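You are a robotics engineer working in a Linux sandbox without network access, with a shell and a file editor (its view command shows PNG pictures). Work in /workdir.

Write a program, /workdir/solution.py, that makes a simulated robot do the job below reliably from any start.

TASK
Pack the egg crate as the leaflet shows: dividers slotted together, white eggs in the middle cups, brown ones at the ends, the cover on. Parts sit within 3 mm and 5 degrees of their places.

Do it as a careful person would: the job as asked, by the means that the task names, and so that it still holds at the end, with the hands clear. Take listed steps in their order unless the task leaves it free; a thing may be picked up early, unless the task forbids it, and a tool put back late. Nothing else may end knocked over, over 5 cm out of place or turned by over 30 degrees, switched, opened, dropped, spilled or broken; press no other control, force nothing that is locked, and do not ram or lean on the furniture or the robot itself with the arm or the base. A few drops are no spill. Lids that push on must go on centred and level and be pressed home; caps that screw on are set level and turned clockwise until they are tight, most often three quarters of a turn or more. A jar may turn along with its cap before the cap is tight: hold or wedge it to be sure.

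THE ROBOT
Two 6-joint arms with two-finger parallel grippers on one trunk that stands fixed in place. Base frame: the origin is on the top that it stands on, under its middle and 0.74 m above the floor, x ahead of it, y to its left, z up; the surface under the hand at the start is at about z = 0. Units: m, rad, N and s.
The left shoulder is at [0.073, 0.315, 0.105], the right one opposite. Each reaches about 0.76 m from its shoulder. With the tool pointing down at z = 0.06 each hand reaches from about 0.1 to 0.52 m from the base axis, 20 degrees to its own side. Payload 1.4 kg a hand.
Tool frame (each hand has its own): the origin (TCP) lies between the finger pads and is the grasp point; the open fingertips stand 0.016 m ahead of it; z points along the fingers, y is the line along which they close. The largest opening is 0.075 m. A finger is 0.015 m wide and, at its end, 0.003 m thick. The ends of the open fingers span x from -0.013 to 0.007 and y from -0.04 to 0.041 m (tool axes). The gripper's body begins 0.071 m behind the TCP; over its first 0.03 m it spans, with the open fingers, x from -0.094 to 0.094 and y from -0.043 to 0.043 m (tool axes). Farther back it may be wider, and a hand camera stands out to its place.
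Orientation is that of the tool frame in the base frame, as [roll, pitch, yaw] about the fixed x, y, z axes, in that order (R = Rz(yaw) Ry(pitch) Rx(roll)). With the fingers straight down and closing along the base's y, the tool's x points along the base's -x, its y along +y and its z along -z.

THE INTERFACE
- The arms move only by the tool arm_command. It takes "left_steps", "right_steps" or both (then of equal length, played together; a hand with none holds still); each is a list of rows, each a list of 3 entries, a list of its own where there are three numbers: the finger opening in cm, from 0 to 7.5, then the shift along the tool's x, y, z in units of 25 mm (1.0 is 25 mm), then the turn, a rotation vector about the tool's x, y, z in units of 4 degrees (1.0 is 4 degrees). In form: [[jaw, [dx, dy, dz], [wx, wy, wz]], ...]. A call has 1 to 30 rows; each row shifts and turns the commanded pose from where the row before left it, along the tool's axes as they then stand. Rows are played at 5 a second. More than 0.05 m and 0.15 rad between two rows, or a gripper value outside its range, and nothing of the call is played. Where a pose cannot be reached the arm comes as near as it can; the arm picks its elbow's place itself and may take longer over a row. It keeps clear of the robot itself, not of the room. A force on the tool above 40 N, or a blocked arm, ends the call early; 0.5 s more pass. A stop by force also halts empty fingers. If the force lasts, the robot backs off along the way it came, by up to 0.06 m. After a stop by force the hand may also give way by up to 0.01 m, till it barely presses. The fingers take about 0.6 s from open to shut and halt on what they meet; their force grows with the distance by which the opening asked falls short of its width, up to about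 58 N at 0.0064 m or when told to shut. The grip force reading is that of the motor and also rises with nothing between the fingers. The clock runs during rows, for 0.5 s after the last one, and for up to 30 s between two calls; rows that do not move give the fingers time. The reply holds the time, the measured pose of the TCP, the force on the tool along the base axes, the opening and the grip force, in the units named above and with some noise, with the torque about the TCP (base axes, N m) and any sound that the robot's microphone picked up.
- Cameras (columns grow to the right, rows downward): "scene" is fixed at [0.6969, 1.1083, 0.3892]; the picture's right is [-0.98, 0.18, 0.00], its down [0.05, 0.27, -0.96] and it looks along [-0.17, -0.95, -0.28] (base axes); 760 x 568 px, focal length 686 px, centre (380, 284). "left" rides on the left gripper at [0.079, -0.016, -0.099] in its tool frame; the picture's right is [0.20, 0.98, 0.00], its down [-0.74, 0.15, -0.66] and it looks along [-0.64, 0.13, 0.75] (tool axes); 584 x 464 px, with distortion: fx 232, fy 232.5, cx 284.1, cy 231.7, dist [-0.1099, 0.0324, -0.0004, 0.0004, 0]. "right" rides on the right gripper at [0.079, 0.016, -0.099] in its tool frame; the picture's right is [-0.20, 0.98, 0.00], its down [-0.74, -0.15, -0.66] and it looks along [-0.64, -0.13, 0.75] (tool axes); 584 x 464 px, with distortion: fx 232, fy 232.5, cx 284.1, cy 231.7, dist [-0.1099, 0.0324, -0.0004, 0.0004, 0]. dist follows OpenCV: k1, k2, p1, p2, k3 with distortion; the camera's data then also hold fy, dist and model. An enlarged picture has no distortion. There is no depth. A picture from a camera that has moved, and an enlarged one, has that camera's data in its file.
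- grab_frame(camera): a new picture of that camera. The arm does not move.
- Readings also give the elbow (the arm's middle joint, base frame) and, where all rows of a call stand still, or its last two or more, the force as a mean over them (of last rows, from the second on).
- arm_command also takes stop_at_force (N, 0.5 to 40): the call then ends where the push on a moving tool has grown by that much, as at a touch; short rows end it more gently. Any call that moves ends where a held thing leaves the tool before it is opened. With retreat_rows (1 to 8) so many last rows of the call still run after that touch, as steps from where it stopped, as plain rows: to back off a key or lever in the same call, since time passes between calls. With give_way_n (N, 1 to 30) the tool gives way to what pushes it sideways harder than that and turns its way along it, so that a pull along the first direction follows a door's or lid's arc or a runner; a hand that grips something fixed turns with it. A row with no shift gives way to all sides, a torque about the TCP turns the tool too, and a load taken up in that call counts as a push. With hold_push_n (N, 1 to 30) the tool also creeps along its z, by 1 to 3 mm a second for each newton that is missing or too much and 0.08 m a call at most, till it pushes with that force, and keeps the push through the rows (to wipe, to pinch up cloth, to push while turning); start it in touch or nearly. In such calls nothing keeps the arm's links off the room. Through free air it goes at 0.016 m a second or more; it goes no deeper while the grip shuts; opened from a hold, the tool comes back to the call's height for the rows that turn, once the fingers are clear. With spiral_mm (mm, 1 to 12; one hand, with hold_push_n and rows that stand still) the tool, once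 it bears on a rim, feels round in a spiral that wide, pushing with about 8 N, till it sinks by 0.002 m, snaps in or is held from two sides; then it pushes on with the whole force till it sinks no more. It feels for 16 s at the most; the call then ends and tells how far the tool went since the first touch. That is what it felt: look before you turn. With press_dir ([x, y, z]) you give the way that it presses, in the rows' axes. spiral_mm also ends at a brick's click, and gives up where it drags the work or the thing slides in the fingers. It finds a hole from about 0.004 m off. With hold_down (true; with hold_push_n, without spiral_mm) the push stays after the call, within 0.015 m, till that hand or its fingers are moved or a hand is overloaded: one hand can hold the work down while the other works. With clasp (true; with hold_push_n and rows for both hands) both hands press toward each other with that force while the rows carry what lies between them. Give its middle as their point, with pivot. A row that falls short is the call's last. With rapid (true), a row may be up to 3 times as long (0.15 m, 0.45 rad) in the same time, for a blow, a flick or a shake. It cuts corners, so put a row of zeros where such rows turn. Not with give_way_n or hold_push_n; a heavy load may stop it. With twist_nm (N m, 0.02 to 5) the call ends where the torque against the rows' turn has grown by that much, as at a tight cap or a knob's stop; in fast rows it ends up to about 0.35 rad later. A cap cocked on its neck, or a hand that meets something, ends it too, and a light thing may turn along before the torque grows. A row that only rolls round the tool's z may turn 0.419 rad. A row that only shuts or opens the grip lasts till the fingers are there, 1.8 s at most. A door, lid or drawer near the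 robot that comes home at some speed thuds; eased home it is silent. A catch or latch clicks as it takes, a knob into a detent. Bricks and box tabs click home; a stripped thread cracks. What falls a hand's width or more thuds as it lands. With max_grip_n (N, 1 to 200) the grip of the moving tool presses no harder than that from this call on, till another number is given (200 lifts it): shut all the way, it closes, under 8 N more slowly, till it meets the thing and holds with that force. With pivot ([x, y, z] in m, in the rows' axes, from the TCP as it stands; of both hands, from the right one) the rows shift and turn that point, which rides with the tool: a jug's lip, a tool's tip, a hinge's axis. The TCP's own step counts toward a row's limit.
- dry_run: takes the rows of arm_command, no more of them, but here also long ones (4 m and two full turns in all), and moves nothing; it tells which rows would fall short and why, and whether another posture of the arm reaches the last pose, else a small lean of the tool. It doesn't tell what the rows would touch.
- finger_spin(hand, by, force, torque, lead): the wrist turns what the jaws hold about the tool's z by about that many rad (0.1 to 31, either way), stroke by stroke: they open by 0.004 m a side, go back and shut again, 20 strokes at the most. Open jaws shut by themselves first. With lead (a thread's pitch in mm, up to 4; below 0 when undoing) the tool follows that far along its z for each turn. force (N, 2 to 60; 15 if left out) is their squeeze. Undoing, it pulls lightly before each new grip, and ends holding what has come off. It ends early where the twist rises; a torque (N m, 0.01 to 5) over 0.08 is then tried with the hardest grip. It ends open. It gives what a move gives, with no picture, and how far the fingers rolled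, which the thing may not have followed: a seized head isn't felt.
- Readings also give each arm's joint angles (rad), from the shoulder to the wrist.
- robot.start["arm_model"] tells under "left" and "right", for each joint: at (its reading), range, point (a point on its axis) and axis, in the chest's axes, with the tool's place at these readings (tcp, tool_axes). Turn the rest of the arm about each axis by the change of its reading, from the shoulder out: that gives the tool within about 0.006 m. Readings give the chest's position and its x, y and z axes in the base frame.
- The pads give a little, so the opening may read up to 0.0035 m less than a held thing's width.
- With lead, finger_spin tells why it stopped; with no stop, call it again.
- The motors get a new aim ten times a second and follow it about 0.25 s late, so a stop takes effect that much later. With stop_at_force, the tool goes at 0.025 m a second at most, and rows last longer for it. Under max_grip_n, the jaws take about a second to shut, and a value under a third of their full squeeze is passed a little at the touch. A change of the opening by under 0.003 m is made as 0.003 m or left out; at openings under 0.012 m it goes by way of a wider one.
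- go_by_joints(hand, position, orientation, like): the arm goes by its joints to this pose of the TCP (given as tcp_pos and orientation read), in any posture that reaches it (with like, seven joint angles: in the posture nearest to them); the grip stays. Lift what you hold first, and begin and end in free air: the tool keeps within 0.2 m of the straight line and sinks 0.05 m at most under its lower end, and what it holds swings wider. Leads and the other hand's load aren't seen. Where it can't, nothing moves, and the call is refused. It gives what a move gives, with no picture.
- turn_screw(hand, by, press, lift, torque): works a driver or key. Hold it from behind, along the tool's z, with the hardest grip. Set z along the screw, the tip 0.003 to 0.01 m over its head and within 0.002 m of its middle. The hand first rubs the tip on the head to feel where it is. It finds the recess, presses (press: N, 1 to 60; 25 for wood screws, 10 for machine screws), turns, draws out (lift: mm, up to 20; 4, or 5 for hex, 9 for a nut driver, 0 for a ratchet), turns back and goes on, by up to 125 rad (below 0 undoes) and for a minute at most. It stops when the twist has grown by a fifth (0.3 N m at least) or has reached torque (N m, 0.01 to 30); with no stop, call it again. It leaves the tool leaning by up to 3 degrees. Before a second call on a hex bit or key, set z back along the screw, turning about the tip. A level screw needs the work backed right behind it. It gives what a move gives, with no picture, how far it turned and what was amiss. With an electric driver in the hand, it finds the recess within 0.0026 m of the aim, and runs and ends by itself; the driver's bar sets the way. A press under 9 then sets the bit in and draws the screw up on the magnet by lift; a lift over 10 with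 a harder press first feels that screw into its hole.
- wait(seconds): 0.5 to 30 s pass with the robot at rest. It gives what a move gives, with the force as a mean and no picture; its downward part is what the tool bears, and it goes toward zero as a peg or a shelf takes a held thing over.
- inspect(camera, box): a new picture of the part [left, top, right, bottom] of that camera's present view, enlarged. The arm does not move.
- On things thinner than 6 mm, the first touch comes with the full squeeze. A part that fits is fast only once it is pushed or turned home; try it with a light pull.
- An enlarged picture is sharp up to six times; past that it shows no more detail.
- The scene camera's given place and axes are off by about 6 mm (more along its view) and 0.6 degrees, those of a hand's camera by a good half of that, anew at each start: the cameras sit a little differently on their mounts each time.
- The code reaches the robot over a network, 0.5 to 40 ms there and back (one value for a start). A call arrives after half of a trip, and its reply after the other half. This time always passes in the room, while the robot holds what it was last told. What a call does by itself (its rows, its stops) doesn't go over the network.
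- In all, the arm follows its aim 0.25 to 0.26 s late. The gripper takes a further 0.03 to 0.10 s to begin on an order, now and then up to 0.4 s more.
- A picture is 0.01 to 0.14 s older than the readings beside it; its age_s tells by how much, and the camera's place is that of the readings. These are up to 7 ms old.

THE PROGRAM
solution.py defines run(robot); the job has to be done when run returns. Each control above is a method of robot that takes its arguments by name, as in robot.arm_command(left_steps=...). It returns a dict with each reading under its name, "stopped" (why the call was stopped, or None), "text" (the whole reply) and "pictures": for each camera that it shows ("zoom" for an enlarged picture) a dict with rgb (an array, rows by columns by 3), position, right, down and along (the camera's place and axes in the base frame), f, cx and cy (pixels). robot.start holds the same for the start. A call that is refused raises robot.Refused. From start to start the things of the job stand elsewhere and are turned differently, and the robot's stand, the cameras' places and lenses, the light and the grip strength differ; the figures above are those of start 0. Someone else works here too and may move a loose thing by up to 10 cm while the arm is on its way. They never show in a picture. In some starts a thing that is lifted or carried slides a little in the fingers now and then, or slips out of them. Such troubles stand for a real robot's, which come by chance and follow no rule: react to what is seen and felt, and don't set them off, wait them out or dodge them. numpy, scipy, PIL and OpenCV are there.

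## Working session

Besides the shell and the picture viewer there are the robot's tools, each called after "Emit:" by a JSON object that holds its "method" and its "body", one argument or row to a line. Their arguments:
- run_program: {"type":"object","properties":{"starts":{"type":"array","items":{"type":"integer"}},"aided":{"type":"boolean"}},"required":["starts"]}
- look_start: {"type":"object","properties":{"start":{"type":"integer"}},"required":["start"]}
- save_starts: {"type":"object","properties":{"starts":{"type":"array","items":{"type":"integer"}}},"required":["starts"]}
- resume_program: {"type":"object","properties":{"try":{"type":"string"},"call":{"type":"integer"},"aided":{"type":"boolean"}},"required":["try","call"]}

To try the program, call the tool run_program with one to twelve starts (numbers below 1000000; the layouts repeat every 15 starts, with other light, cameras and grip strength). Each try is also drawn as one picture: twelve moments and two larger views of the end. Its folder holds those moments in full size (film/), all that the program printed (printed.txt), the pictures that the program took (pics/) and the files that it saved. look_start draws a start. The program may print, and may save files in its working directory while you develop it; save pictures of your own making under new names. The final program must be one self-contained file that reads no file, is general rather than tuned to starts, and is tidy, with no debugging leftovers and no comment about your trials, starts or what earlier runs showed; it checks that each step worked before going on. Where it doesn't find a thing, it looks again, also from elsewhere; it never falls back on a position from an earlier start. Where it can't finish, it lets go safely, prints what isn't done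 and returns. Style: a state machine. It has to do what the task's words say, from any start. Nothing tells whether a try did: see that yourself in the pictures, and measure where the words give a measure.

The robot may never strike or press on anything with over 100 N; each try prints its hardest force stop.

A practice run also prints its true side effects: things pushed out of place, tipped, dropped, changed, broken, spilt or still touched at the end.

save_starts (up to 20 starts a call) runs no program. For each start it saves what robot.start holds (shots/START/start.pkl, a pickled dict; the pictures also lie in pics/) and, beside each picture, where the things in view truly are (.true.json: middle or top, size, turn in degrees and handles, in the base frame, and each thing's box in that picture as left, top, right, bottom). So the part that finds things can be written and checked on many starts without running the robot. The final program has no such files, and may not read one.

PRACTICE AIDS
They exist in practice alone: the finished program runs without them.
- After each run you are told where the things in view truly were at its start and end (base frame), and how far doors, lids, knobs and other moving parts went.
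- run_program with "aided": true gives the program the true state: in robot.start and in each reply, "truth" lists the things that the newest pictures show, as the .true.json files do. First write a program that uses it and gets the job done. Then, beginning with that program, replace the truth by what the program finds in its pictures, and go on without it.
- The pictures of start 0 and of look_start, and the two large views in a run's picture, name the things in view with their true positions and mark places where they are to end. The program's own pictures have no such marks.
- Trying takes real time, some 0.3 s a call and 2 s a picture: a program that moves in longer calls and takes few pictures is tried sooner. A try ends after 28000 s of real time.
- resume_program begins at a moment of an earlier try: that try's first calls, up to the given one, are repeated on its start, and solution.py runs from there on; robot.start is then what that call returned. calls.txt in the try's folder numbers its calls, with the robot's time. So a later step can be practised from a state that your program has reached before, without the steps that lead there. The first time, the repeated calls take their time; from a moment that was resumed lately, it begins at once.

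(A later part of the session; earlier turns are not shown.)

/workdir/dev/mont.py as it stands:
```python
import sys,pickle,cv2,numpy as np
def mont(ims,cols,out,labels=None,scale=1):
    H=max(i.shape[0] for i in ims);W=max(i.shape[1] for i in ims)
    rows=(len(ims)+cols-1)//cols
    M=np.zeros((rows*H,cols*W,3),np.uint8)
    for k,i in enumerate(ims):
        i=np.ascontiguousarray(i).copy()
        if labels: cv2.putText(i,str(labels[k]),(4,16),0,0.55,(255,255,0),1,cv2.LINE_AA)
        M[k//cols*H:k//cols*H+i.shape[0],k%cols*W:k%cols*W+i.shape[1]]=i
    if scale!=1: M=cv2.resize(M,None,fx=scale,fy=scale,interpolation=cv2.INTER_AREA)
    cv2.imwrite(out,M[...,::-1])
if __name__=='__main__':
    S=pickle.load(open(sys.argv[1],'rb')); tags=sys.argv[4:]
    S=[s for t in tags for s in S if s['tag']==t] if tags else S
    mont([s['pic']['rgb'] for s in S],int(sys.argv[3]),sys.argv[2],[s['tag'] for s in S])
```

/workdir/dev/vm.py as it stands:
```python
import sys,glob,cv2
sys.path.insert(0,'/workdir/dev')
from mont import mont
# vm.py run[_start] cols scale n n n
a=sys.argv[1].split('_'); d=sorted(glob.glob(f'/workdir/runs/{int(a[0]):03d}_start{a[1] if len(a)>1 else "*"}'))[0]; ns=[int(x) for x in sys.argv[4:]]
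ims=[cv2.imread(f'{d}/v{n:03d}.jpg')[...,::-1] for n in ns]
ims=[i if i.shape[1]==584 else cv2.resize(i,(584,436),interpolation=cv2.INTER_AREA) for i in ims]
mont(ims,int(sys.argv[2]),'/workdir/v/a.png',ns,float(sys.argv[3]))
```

Emit:
{"method": "run_program", "body": {
  "starts": [0,8,9,14],
  "aided": true
}}

```text
start 0: the program ran to its end; ended at 25 s after 12 calls; force stops 0; side effects: none; picture: runs/018_start0/film.png
truly, at the start (base frame, m): egg crate middle [0.414, 0.224, 0.014], turned 123.0 degrees; long divider middle [0.619, 0.4, 0.019], turned -135.0 degrees; short divider middle [0.555, 0.463, 0.019], turned -135.0 degrees; short divider middle [0.587, 0.431, 0.019], turned -135.0 degrees; brown hen egg middle [0.247, -0.021, 0.038], turned -135.0 degrees; white hen egg middle [0.302, 0.035, 0.038], turned -135.0 degrees; brown hen egg middle [0.192, -0.076, 0.038], turned -135.0 degrees; brown hen egg middle [0.247, 0.09, 0.038], turned -135.0 degrees; white hen egg middle [0.136, -0.021, 0.038], turned -135.0 degrees; brown hen egg middle [0.192, 0.035, 0.038], turned -135.0 degrees; crate cover middle [0.762, 0.174, 0.047], turned -95.0 degrees; leaflet middle [0.516, -0.177, 0.133], turned -133.0 degrees
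truly, at the end (base frame, m): egg crate middle [0.414, 0.224, 0.014], turned 123.0 degrees; long divider middle [0.619, 0.4, 0.019], turned -135.0 degrees; short divider middle [0.555, 0.463, 0.019], turned -135.0 degrees; short divider middle [0.587, 0.431, 0.019], turned -135.0 degrees; brown hen egg middle [0.247, -0.021, 0.038], turned -135.0 degrees; white hen egg middle [0.302, 0.035, 0.038], turned -135.0 degrees; brown hen egg middle [0.192, -0.076, 0.038], turned -135.0 degrees; brown hen egg middle [0.247, 0.09, 0.038], turned -135.0 degrees; white hen egg middle [0.136, -0.021, 0.038], turned -135.0 degrees; brown hen egg middle [0.192, 0.035, 0.038], turned -135.0 degrees; crate cover middle [0.762, 0.174, 0.047], turned -95.0 degrees; leaflet middle [0.516, -0.177, 0.133], turned -133.0 degrees

start 8: the program ran to its end; ended at 58 s after 25 calls; force stops 0; side effects: none; picture: runs/018_start8/film.png
truly, at the start (base frame, m): egg crate middle [0.277, 0.104, 0.014], turned 13.0 degrees; long divider middle [0.305, 0.32, 0.019], turned -90.0 degrees; short divider middle [0.215, 0.32, 0.019], turned -90.0 degrees; short divider middle [0.26, 0.32, 0.019], turned -90.0 degrees; brown hen egg middle [0.499, -0.245, 0.022], turned 99.0 degrees; white hen egg middle [0.339, -0.162, 0.038], turned -90.0 degrees; brown hen egg middle [0.251, -0.388, 0.021], turned -92.0 degrees; brown hen egg middle [0.261, -0.162, 0.038], turned -90.0 degrees; white hen egg middle [0.261, -0.318, 0.038], turned -90.0 degrees; brown hen egg middle [0.261, -0.24, 0.038], turned -90.0 degrees; crate cover middle [0.465, 0.387, 0.047], turned 133.0 degrees; leaflet middle [0.618, -0.171, 0.133], turned -93.0 degrees
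truly, at the end (base frame, m): egg crate middle [0.277, 0.104, 0.014], turned 13.0 degrees; long divider middle [0.305, 0.32, 0.019], turned -90.0 degrees; short divider middle [0.215, 0.32, 0.019], turned -90.0 degrees; short divider middle [0.26, 0.32, 0.019], turned -90.0 degrees; brown hen egg middle [0.499, -0.245, 0.022], turned 99.0 degrees; white hen egg middle [0.339, -0.162, 0.038], turned -90.0 degrees; brown hen egg middle [0.251, -0.388, 0.021], turned -92.0 degrees; brown hen egg middle [0.261, -0.162, 0.038], turned -90.0 degrees; white hen egg middle [0.261, -0.318, 0.038], turned -90.0 degrees; brown hen egg middle [0.261, -0.24, 0.038], turned -90.0 degrees; crate cover middle [0.465, 0.387, 0.047], turned 133.0 degrees

start 9: the program ran to its end; ended at 63 s after 26 calls; force stops 0; side effects: none; picture: runs/018_start9/film.png
truly, at the start (base frame, m): egg crate middle [0.428, 0.185, 0.014], turned -59.0 degrees; long divider middle [0.583, 0.364, 0.019], turned -135.0 degrees; short divider middle [0.52, 0.428, 0.019], turned -135.0 degrees; short divider middle [0.552, 0.396, 0.019], turned -135.0 degrees; brown hen egg middle [0.211, -0.056, 0.038], turned -135.0 degrees; white hen egg middle [0.267, -0.001, 0.038], turned -135.0 degrees; brown hen egg middle [0.156, -0.111, 0.038], turned -135.0 degrees; brown hen egg middle [0.332, 0.161, 0.023], turned -90.0 degrees; white hen egg middle [0.101, -0.056, 0.038], turned -135.0 degrees; brown hen egg middle [0.156, -0.001, 0.038], turned -135.0 degrees; crate cover middle [0.734, 0.197, 0.047], turned 47.0 degrees; leaflet middle [0.527, -0.087, 0.133], turned -136.0 degrees
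truly, at the end (base frame, m): egg crate middle [0.428, 0.185, 0.014], turned -59.0 degrees; long divider middle [0.583, 0.364, 0.019], turned -135.0 degrees; short divider middle [0.52, 0.428, 0.019], turned -135.0 degrees; short divider middle [0.552, 0.396, 0.019], turned -135.0 degrees; brown hen egg middle [0.211, -0.056, 0.038], turned -135.0 degrees; white hen egg middle [0.267, -0.001, 0.038], turned -135.0 degrees; brown hen egg middle [0.156, -0.111, 0.038], turned -135.0 degrees; brown hen egg middle [0.332, 0.161, 0.023], turned -90.0 degrees; white hen egg middle [0.101, -0.056, 0.038], turned -135.0 degrees; brown hen egg middle [0.156, -0.001, 0.038], turned -135.0 degrees; crate cover middle [0.734, 0.197, 0.047], turned 47.0 degrees

start 14: the program ran to its end; ended at 60 s after 25 calls; force stops 0; side effects: none; picture: runs/018_start14/film.png
truly, at the start (base frame, m): egg crate middle [0.357, 0.267, 0.014], turned -80.0 degrees; long divider middle [0.583, 0.435, 0.019], turned -135.0 degrees; short divider middle [0.52, 0.499, 0.019], turned -135.0 degrees; short divider middle [0.552, 0.467, 0.019], turned -135.0 degrees; brown hen egg middle [0.211, 0.015, 0.038], turned -135.0 degrees; white hen egg middle [0.267, 0.07, 0.038], turned -135.0 degrees; brown hen egg middle [-0.001, -0.133, 0.021], turned -131.0 degrees; brown hen egg middle [0.243, 0.188, 0.021], turned 21.0 degrees; white hen egg middle [0.101, 0.015, 0.038], turned -135.0 degrees; brown hen egg middle [0.156, 0.07, 0.038], turned -135.0 degrees; crate cover middle [0.752, 0.213, 0.047], turned 165.0 degrees; leaflet middle [0.48, -0.094, 0.133], turned -134.0 degrees
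truly, at the end (base frame, m): egg crate middle [0.357, 0.267, 0.014], turned -80.0 degrees; long divider middle [0.583, 0.435, 0.019], turned -135.0 degrees; short divider middle [0.52, 0.499, 0.019], turned -135.0 degrees; short divider middle [0.552, 0.467, 0.019], turned -135.0 degrees; brown hen egg middle [0.211, 0.015, 0.038], turned -135.0 degrees; white hen egg middle [0.267, 0.07, 0.038], turned -135.0 degrees; brown hen egg middle [-0.001, -0.133, 0.021], turned -131.0 degrees; brown hen egg middle [0.243, 0.188, 0.021], turned 21.0 degrees; white hen egg middle [0.101, 0.015, 0.038], turned -135.0 degrees; brown hen egg middle [0.156, 0.07, 0.038], turned -135.0 degrees; crate cover middle [0.752, 0.213, 0.047], turned 165.0 degrees
```

```bash
cd /workdir; cat runs/018_*/res.txt; grep -v "refined\|  find " runs/018_start9/log.txt | cut -c1-130 | head -90
```

```text
2 views 16s [] leaf 4/0.4 cove 3/0.3 crat 2/0.1 long 3/-0.1 b3 w2 b3 b3 w3 b3
7 views 29s ['brown', 'brown'] leaf 2/-0.3 cove 2/0.1 crat 2/0.3 long 1/0.0 e77 w1 b1 b1 w2 e71
7 views 29s ['brown', 'brown'] leaf 11/0.6 cove 6/0.6 crat 8/0.7 long 6/0.5 e89 w11 e78 b10 w9 b9
7 views 32s ['brown'] leaf 15/-1.5 cove 21/-2.1 crat 16/-1.0 long 22/-0.8 b8 w9 b10 b10 w11 e67
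     confirm v2 scene leaflet at [ 511.36 -100.39   -6.61] s0.86 n189
     confirm v3 scene cover at [765.89 204.66  -3.25] s0.47 n107
     confirm v4 scene G:rack at [564.07 388.71  -2.03] s0.80 n601
     confirm v4 scene G:rack at [572.02 391.66  -4.14] s0.47 n355
scene ['cover', 'crate', 'board', 'white', 'white', 'brown', 'brown', 'brown', 'brown'] 8.557697362999999
   see v5 left left: s0.61 n83 (-0.6 -2.3 -1.7 | 0.08 0.15 -0.11)
   see v5 left rack: s0.52 n118 (-31.0 28.0 -23.6 | 1.99 4.91 1.74)
   see v5 left leaflet: s0.90 n143 (16.6 1.8 -12.0 | 1.10 -0.39 1.18)
     confirm v6 left cover at [733.25 188.13  -2.1 ] s0.58 n294
     confirm v7 left crate at [431.28 185.04   1.68] s0.87 n656
     confirm v8 left G:board at [182.74 -22.68   0.59] s0.41 n133
     confirm v9 left G:board at [182.65 -22.4    0.88] s0.41 n133
VIEW 0 -15 ['board', 'white', 'white', 'brown', 'brown', 'brown', 'brown'] 17.033510943
   see v10 left left: s0.81 n97 (0.2 -0.5 -0.7 | 0.32 0.06 0.16)
   see v10 left rack: s0.00 n0 (0.1 0.7 0.2 | 0.07 -0.01 -0.03)
   see v10 left crate: s0.76 n513 (14.1 7.7 -0.4 | -0.20 -0.10 0.05)
   see v10 left cover: s0.74 n179 (0.5 -1.4 -0.8 | -0.01 0.19 -0.09)
   see v10 left leaflet: s0.88 n147 (2.5 -2.8 -1.1 | -0.01 -0.14 -0.57)
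     confirm v11 left G:board at [194.09 -28.78   1.12] s0.47 n310
   see v12 left board: s0.56 n164 (0.1 -0.2 0.3 | -0.20 -0.17 0.10)
     count_eggs v12 left brown at [225.25  53.19  38.55] s0.03 n2
     count_eggs v12 left brown at [169.25  -0.68  37.81] s0.61 n39
     count_eggs v12 left white at [112.79 -54.45  39.03] s0.84 n54
     count_eggs v12 left white at [278.72  -1.96  38.44] s0.96 n50
     count_eggs v12 left brown at [223.73 -56.02  38.2 ] s0.78 n40
     count_eggs v12 left brown at [ 167.17 -110.56   38.08] s0.86 n43
VIEW 0 -65 ['brown'] 22.017889805
   see v13 right right: s0.91 n120 (-3.1 -2.6 1.3 | -0.51 -0.02 -0.04)
   see v13 right rack: s0.64 n99 (-5.9 9.3 7.8 | 1.08 0.63 0.06)
   see v13 right board: s0.77 n171 (-6.9 0.0 2.3 | 0.47 0.92 -0.88)
   see v13 right crate: s0.69 n590 (0.2 0.2 0.1 | -1.16 -0.71 -0.02)
   see v13 right crate wide: s0.68 n581 (1.2 1.2 -0.7 | -1.13 -0.57 0.06)
   see v13 right cover: s0.76 n71 (-0.3 -0.5 -2.0 | 0.14 0.30 -0.46)
   see v13 right leaflet: s1.00 n111 (-2.7 0.9 0.1 | 0.03 0.21 -0.48)
   see v14 right board: s0.80 n233 (-0.8 -0.7 0.4 | -0.10 0.01 -0.17)
     count_eggs v14 right white at [224.77  52.79  37.69] s0.06 n3
VIEW 1 60 ['brown'] 25.035559128
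   see v15 left left: s0.92 n124 (0.3 0.3 -0.6 | -0.13 0.06 -0.20)
   see v15 left rack: s0.64 n105 (-3.4 -7.4 -4.8 | -0.48 0.54 -0.27)
   see v15 left board: s0.00 n0 (0.1 0.0 -0.2 | 0.02 0.00 0.00)
   see v15 left crate: s0.89 n280 (3.4 0.1 -0.8 | 0.26 0.14 0.76)
   see v15 left cover: s0.82 n233 (0.2 1.6 1.0 | 0.06 -0.10 0.07)
   see v15 left leaflet: s0.00 n0 (0.2 -0.4 -0.2 | -0.00 -0.05 0.01)
VIEW 0 35 ['brown'] 26.650944804999998
   see v16 right right: s0.90 n122 (0.0 -0.0 -0.3 | -0.16 0.44 -0.07)
   see v16 right rack: s0.68 n46 (3.4 -5.6 -13.1 | -0.96 0.31 -0.39)
   see v16 right board: s0.72 n68 (-2.2 -5.8 0.3 | 0.11 -0.16 0.16)
   see v16 right crate: s0.79 n404 (0.4 1.5 -1.1 | 0.48 -0.14 -0.10)
   see v16 right cover: s0.75 n358 (-0.0 0.0 1.2 | -0.82 -0.53 -0.96)
   see v16 right leaflet: s0.97 n169 (-2.0 -1.6 -1.2 | 0.36 0.72 -0.13)
VIEW 1 5 ['brown'] 28.450071273
   see v17 right right: s0.95 n105 (-0.1 -0.0 -0.1 | -0.06 -0.14 -0.14)
   see v17 right rack: s0.78 n126 (-5.9 8.1 3.0 | 0.58 0.37 0.21)
   see v17 right board: s0.69 n156 (-4.5 0.5 3.1 | 0.25 0.74 -0.45)
   see v17 right crate: s0.64 n367 (0.9 0.9 -1.5 | 0.02 -0.24 0.01)
   see v17 right crate wide: s0.63 n360 (-0.2 -0.4 -0.8 | -0.07 -0.32 -0.00)
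   see v17 right cover: s0.00 n0 (0.1 -0.5 -0.1 | 0.01 0.01 -0.01)
   see v17 right leaflet: s0.00 n0 (0.1 -0.3 -0.1 | 0.02 0.01 -0.00)
   see v18 right board: s0.74 n184 (-1.4 -1.2 1.8 | -0.24 -0.06 -0.12)
     count_eggs v18 right white at [221.07  50.04  38.1 ] s0.04 n2
VIEW 1 110 ['brown'] 31.247165617
   see v19 right right: s0.99 n135 (-0.0 0.1 -0.0 | 0.11 0.16 -0.11)
   see v19 right rack: s0.00 n0 (0.2 0.1 0.1 | 0.02 0.01 -0.01)
   see v19 right board: s0.00 n0 (0.1 0.1 0.0 | 0.02 -0.02 -0.01)
   see v19 right crate: s0.00 n0 (0.2 0.1 0.0 | 0.02 0.00 -0.01)
   see v19 right cover: s0.00 n0 (0.2 0.1 0.1 | 0.02 0.01 -0.01)
   see v19 right leaflet: s0.00 n0 (0.1 0.1 -0.0 | 0.02 -0.00 -0.01)
VIEW 1 -50 ['brown'] 31.984179027999996
```

```bash
cd /workdir; python3 dev/vm.py 18_9 3 1 6 8 11 12 14 18
```

```text
(no output)
```

View /workdir/v/a.png

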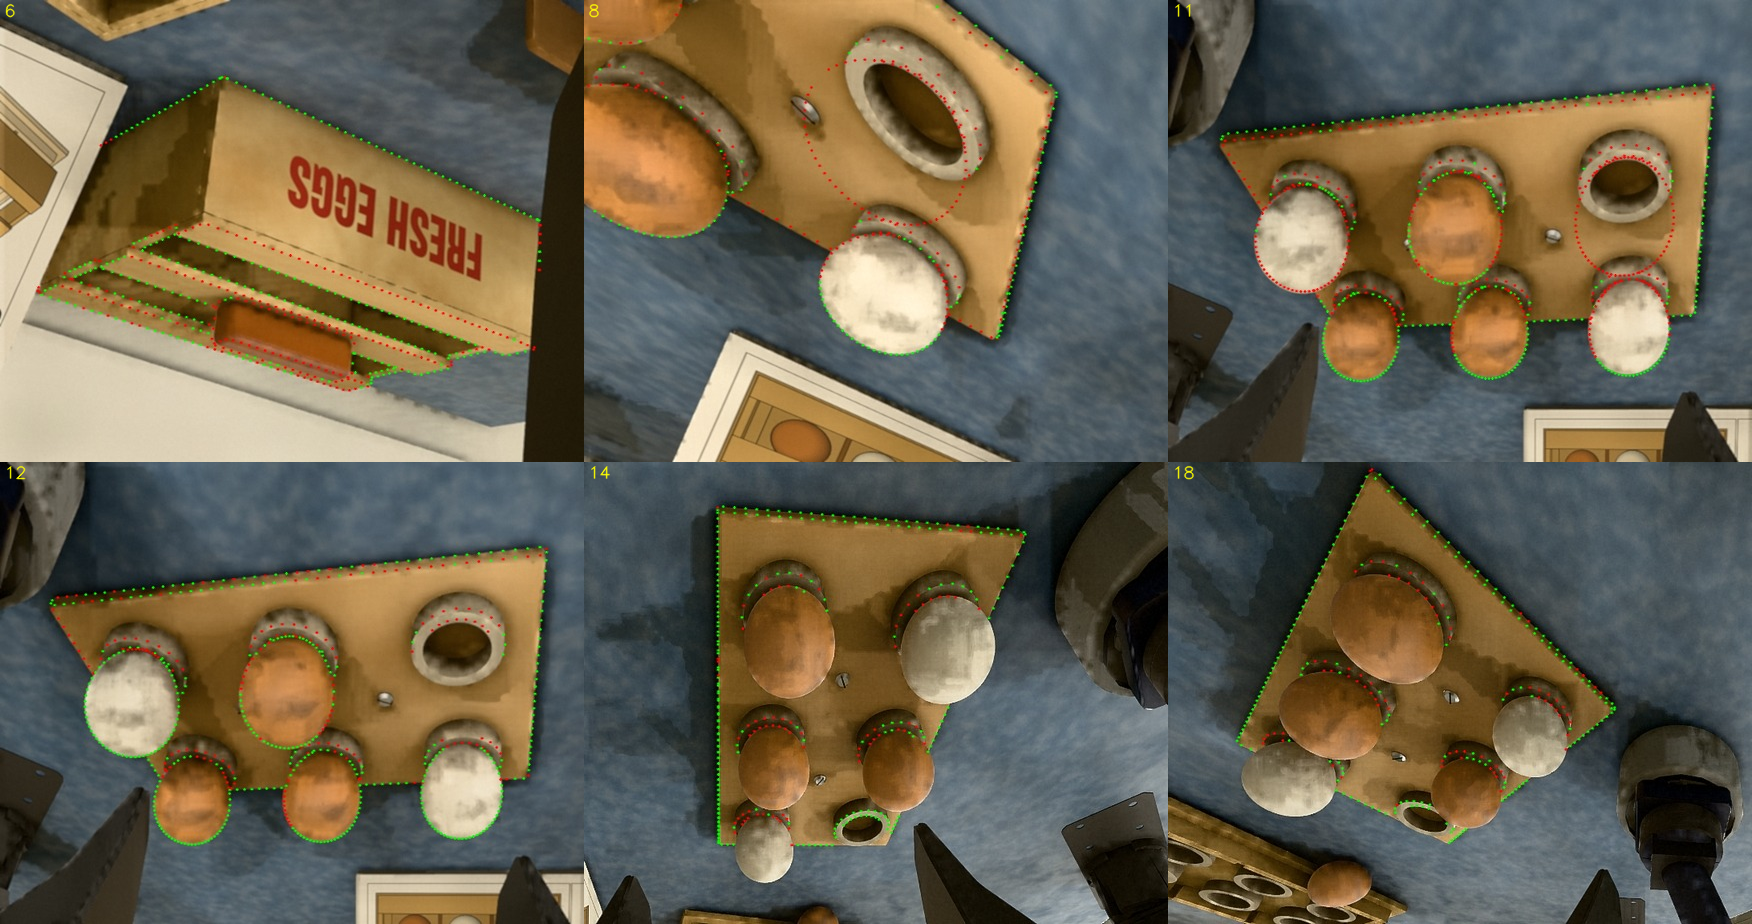

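```bash
cd /workdir; wc -l src/*.py dev/*.py; cat src/00* 2>/dev/null; cat src/01_geom.py src/02_shape.py
```

```text
    89 src/01_geom.py
   199 src/02_shape.py
   228 src/03_view.py
    88 src/04_parts.py
   104 src/05_robot.py
   132 src/06_map.py
   207 src/07_arm.py
   114 src/08_world.py
    85 src/09_find.py
   156 src/10_survey.py
   103 src/11_plan.py
    45 dev/cal3.py
    15 dev/cal4.py
    23 dev/cal5.py
    42 dev/cal6.py
    28 dev/cal7.py
    28 dev/cal_crate.py
    37 dev/cal_rest.py
    38 dev/cal_rest2.py
    33 dev/col.py
    26 dev/errmodel.py
    30 dev/exp1.py
    22 dev/exp2.py
    14 dev/exp3.py
    59 dev/exp4.py
    17 dev/exp5.py
    76 dev/exp6.py
   113 dev/exp7.py
    89 dev/exp8.py
    15 dev/exp9.py
    93 dev/hooks.py
    51 dev/kin0.py
    69 dev/lib.py
    15 dev/mont.py
    16 dev/plot.py
    10 dev/t1.py
     7 dev/t2.py
    15 dev/t3.py
    17 dev/t4.py
    12 dev/t5.py
    32 dev/t6.py
    12 dev/t7.py
    27 dev/t8.py
    23 dev/util.py
     8 dev/vm.py
  2662 total
import copy
import functools
import itertools
import math

import cv2
import numpy as np
from scipy.linalg import block_diag
from scipy.spatial import ConvexHull
from scipy.spatial.transform import Rotation

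MM = 0.001
DEG = math.pi / 180
X, Y, Z = np.eye(3)


# ---------------------------------------------------------------- poses

def pose(R=None, p=None):
    T = np.eye(4)
    if R is not None:
        T[:3, :3] = R
    if p is not None:
        T[:3, 3] = p
    return T


def turn(vector):
    return Rotation.from_rotvec(np.asarray(vector, float)).as_matrix()


def turn_vector(R):
    return Rotation.from_matrix(R).as_rotvec()


def inv(T):
    return pose(T[:3, :3].T, -T[:3, :3].T @ T[:3, 3])


def apply(T, points):
    return np.asarray(points) @ T[:3, :3].T + T[:3, 3]


def flat(x, y, yaw, z=0.0):
    """An upright pose."""
    return pose(turn(Z * yaw), [x, y, z])


def yaw_of(T):
    return math.atan2(T[1, 0], T[0, 0])


def shifted(T, d):
    return pose(T[:3, :3], T[:3, 3] + d)


def unit(v):
    v = np.asarray(v, float)
    return v / np.maximum(np.linalg.norm(v, axis=-1, keepdims=True), 1e-12)


def angle(a, b):
    return math.acos(float(np.clip(unit(a) @ unit(b), -1, 1)))


def swing(a, b):
    """The shortest turn that takes direction a to direction b."""
    axis = np.cross(a, b)
    return turn(unit(axis if np.linalg.norm(axis) > 1e-9 else np.cross(a, [0.6, 0.8, 0.1])) * angle(a, b))


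def gap(A, B):
    """Shift and turn, along the base axes, that take pose A to pose B."""
    return np.r_[B[:3, 3] - A[:3, 3], turn_vector(B[:3, :3] @ A[:3, :3].T)]


def nudged(T, d):
    return pose(turn(d[3:]) @ T[:3, :3], T[:3, 3] + d[:3])


def between(A, B, share):
    return nudged(A, gap(A, B) * share)


def down(yaw, tilt=0.0, lean=0.0):
    """Tool axes: fingers down, the camera behind the heading `yaw`; `tilt` swings the fingers toward
    the heading and `lean` to its left."""
    return turn(Z * yaw) @ turn(-Y * tilt) @ turn(X * lean) @ np.diag([-1.0, 1.0, -1.0])


# ---------------------------------------------------------------- solid models

TABLE, WOOD, FLOOR, GREY, TEAK, HANDLE, BROWN, WHITE, PAPER, HAND = range(10)
# Colour of each surface: log lightness, log red/green, log green/blue.
COLOURS = np.array([[4.65, -0.18, -0.16], [5.00, 0.20, 0.45], [4.50, 0.30, 0.75], [5.05, 0.05, 0.10],
                    [4.35, 0.42, 0.60], [4.50, 0.62, 0.50], [4.75, 0.38, 0.48], [5.25, 0.04, 0.08],
                    [5.20, 0.05, 0.08], [3.90, 0.03, 0.00]])


class Shape:
    """A rigid thing made of convex pieces and rings, with sample points along its edges."""

    def __init__(self):
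        self.pieces, self.rings, self.corners = [], [], np.zeros((0, 3))
        self.points, self.tangents = np.zeros((0, 3)), np.zeros((0, 3))

    def _add_edge(self, points, tangents):
        self.points = np.vstack([self.points, points])
        self.tangents = np.vstack([self.tangents, np.broadcast_to(tangents, points.shape)])

    def hull(self, corners, surface, spacing=5 * MM, few=2):
        corners = np.asarray(corners, float)
        planes = []
        for plane in ConvexHull(corners).equations:
            if not any(np.allclose(plane, other, atol=1e-6) for other in planes):
                planes.append(plane)
        planes = np.array(planes)
        self.pieces.append((planes, surface))
        self.corners = np.vstack([self.corners, corners])
        on = np.abs(corners @ planes[:, :3].T + planes[:, 3]) < 1e-7
        for i, j in itertools.combinations(range(len(corners)), 2):
            length = np.linalg.norm(corners[j] - corners[i])
            if spacing and (on[i] & on[j]).sum() >= 2 and length > 2.5 * MM:
                count = round(length / spacing)
                share = (np.arange(count)[:, None] + 0.5) / count if count > 2 else np.linspace([0.3], [0.7], few)
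                self._add_edge(corners[i] + share * (corners[j] - corners[i]), (corners[j] - corners[i]) / length)
        return self

    def box(self, xs, ys, zs, surface, spacing=5 * MM):
        return self.hull(list(itertools.product(xs, ys, zs)), surface, spacing)

    def ring(self, x, y, inner, outer, bottom, top):
        self.rings.append((x, y, inner, outer, bottom, top))
        self.corners = np.vstack([self.corners, [x, y, top]])
        a = np.linspace(0, 2 * math.pi, 24, endpoint=False)
        for radius in (inner, outer):
            self._add_edge(np.c_[x + radius * np.cos(a), y + radius * np.sin(a), np.full(24, top)],
                           np.c_[-np.sin(a), np.cos(a), 0 * a])
        return self

    def edges(self, eye):
        return self.points, self.tangents

    def distance(self, points):
        """A lower bound of each point's distance."""
        gaps = [(points @ planes[:, :3].T + planes[:, 3]).max(1) for planes, _ in self.pieces]
        gaps += [np.maximum(np.linalg.norm(points[:, :2] - (x, y), axis=1) - outer, points[:, 2] - top)
                 for x, y, _, outer, _, top in self.rings]
        return np.min(gaps, axis=0)

    def cast(self, eye, rays):
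        """Distance, normal and surface of the first hit of each ray."""
        dist, normal, surface = np.full(len(rays), np.inf), np.zeros_like(rays), np.zeros(len(rays), int)

        def take(hit, t, n, kind):
            hit = hit & (t > 0) & (t < dist)
            dist[hit], normal[hit], surface[hit] = t[hit], np.broadcast_to(n, rays.shape)[hit], kind

        for planes, kind in self.pieces:
            rate = rays @ planes[:, :3].T
            rate[np.abs(rate) < 1e-12] = 1e-12
            t = -(planes[:, :3] @ eye + planes[:, 3]) / rate
            entry = np.where(rate < 0, t, -np.inf)
            first = entry.max(1)
            take(first < np.where(rate > 0, t, np.inf).min(1), first, planes[entry.argmax(1), :3], kind)
        for x, y, inner, outer, bottom, top in self.rings:
            o, d = eye[:2] - (x, y), rays[:, :2]
            t = (top - eye[2]) / np.minimum(rays[:, 2], -1e-9)
            radius = np.linalg.norm(o + t[:, None] * d, axis=1)
            take((radius > inner) & (radius < outer), t, Z, GREY)
            a, b = (d * d).sum(1) + 1e-12, d @ o
            for r, sign in ((outer, 1), (inner, -1)):
                root = b * b - a * (o @ o - r * r)
                t = (-b - sign * np.sqrt(np.maximum(root, 0))) / a
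                z = eye[2] + t * rays[:, 2]
                take((root > 0) & (z > bottom) & (z < top), t, np.c_[sign * (o + t[:, None] * d) / r, 0 * t], GREY)
        return dist, normal, surface


class EggShape:
    """An egg about its middle, with its long axis along z."""

    def __init__(self, surface, radius=21.3 * MM, half=28.6 * MM, taper=0.135):
        self.surface, self.taper, self.axes = surface, taper, np.array([radius, radius, half])
        t = np.linspace(0, math.pi, 181)
        self.r = radius * np.sin(t) * (1 + taper * np.cos(t))
        self.z = half * np.cos(t)
        self.slope = np.arctan2(-np.gradient(self.z), np.gradient(self.r))
        self.points = self.support(unit(np.random.default_rng(0).normal(size=(200, 3))))
        self.corners = np.array(list(itertools.product((-1.02, 1.02), repeat=3))) * self.axes

    def support(self, normals):
        """The points of the shell that have these normals."""
        slope = np.arccos(np.clip(normals[:, 2], -1, 1))
        r, z = np.interp(slope, self.slope, self.r), np.interp(slope, self.slope, self.z)
        return np.c_[unit(normals[:, :2]) * r[:, None], z]

    def edges(self, eye):
        toward = unit(eye)
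        a = np.linspace(0, 2 * math.pi, 64, endpoint=False)[:, None]
        first = unit(np.cross(toward, [0.6, 0.8, 0.01]))
        out = np.cos(a) * first + np.sin(a) * np.cross(toward, first)
        normals = out
        for _ in range(3):
            sine = (self.support(normals) * normals).sum(1, keepdims=True) / np.linalg.norm(eye)
            normals = out * np.sqrt(np.maximum(1 - sine ** 2, 0)) + toward * sine
        points = self.support(normals)
        return points, unit(np.cross(normals, points - eye))

    def distance(self, points):
        radius = np.linalg.norm(points[:, :2], axis=1)
        slope = self.slope[::6]
        reach = self.r[::6] * np.sin(slope) + self.z[::6] * np.cos(slope)
        return (radius[:, None] * np.sin(slope) + points[:, 2:] * np.cos(slope) - reach).max(1)

    def cast(self, eye, rays):
        """Meets each ray with the ellipsoid that is as wide as the egg at that height."""
        t = -rays @ eye
        for _ in range(3):
            swell = 1 + self.taper * np.clip((eye[2] + t * rays[:, 2]) / self.axes[2], -1, 1)
            axes = self.axes * np.c_[swell, swell, np.ones(len(rays))] - 0.2 * MM
            o, d = eye / axes, rays / axes
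            a, b = (d * d).sum(1), (d * o).sum(1)
            root = b * b - a * ((o * o).sum(1) - 1)
            t = (-b - np.sqrt(np.maximum(root, 0))) / a
        normal = unit((o + t[:, None] * d) / axes)
        return np.where((root > 0) & (t > 0), t, np.inf), normal, np.full(len(rays), self.surface)


class Group:
    """Several bodies taken as one shape."""

    def __init__(self, bodies):
        self.bodies = bodies
        self.corners = np.vstack([apply(body.T, body.shape.corners) for body in bodies])

    def edges(self, eye):
        parts = [(body.T, *body.shape.edges(apply(inv(body.T), eye))) for body in self.bodies]
        return (np.vstack([apply(T, points) for T, points, _ in parts]),
                np.vstack([tangents @ T[:3, :3].T for T, _, tangents in parts]))

    def cast(self, eye, rays):
        return cast_all(self.bodies, eye, rays)[:3]


class Body:
    """A shape at a pose."""

    def __init__(self, shape, T):
        self.shape, self.T = shape, T
        self.low, self.high = shape.corners.min(0), shape.corners.max(0)

    @property
    def at(self):
        return self.T[:3, 3]

    def near_rays(self, eye, rays):
        """Indices of the rays that pass through the body's bounding box."""
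        o, d = apply(inv(self.T), eye), rays @ self.T[:3, :3] + 1e-12
        a, b = (self.low - o) / d, (self.high - o) / d
        return np.flatnonzero(np.maximum(a, b).min(1) > np.maximum(np.minimum(a, b).max(1), 0))

    def cast(self, eye, rays):
        dist, normal, surface = self.shape.cast(apply(inv(self.T), eye), rays @ self.T[:3, :3])
        return dist, normal @ self.T[:3, :3].T, surface

    def distance(self, points, cap):
        """Each point's distance, counted up to `cap`."""
        local = apply(inv(self.T), points)
        near = ((local > self.low - cap) & (local < self.high + cap)).all(-1)
        result = np.full(near.shape, cap)
        if near.any():
            result[near] = np.minimum(self.shape.distance(local[near]), cap)
        return result


def cast_all(bodies, eye, rays):
    """First hits among the bodies: distance, normal, surface and the body's index (-1: the table)."""
    dist, normal = np.full(len(rays), np.inf), np.tile(Z, (len(rays), 1))
    surface, index = np.full(len(rays), TABLE), np.full(len(rays), -1)
    for k, body in enumerate(bodies):
        near = body.near_rays(eye, rays)
        if len(near):
            d, n, s = body.cast(eye, rays[near])
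            first = d < dist[near]
            hit = near[first]
            dist[hit], normal[hit], surface[hit], index[hit] = d[first], n[first], s[first], k
    return dist, normal, surface, index
```

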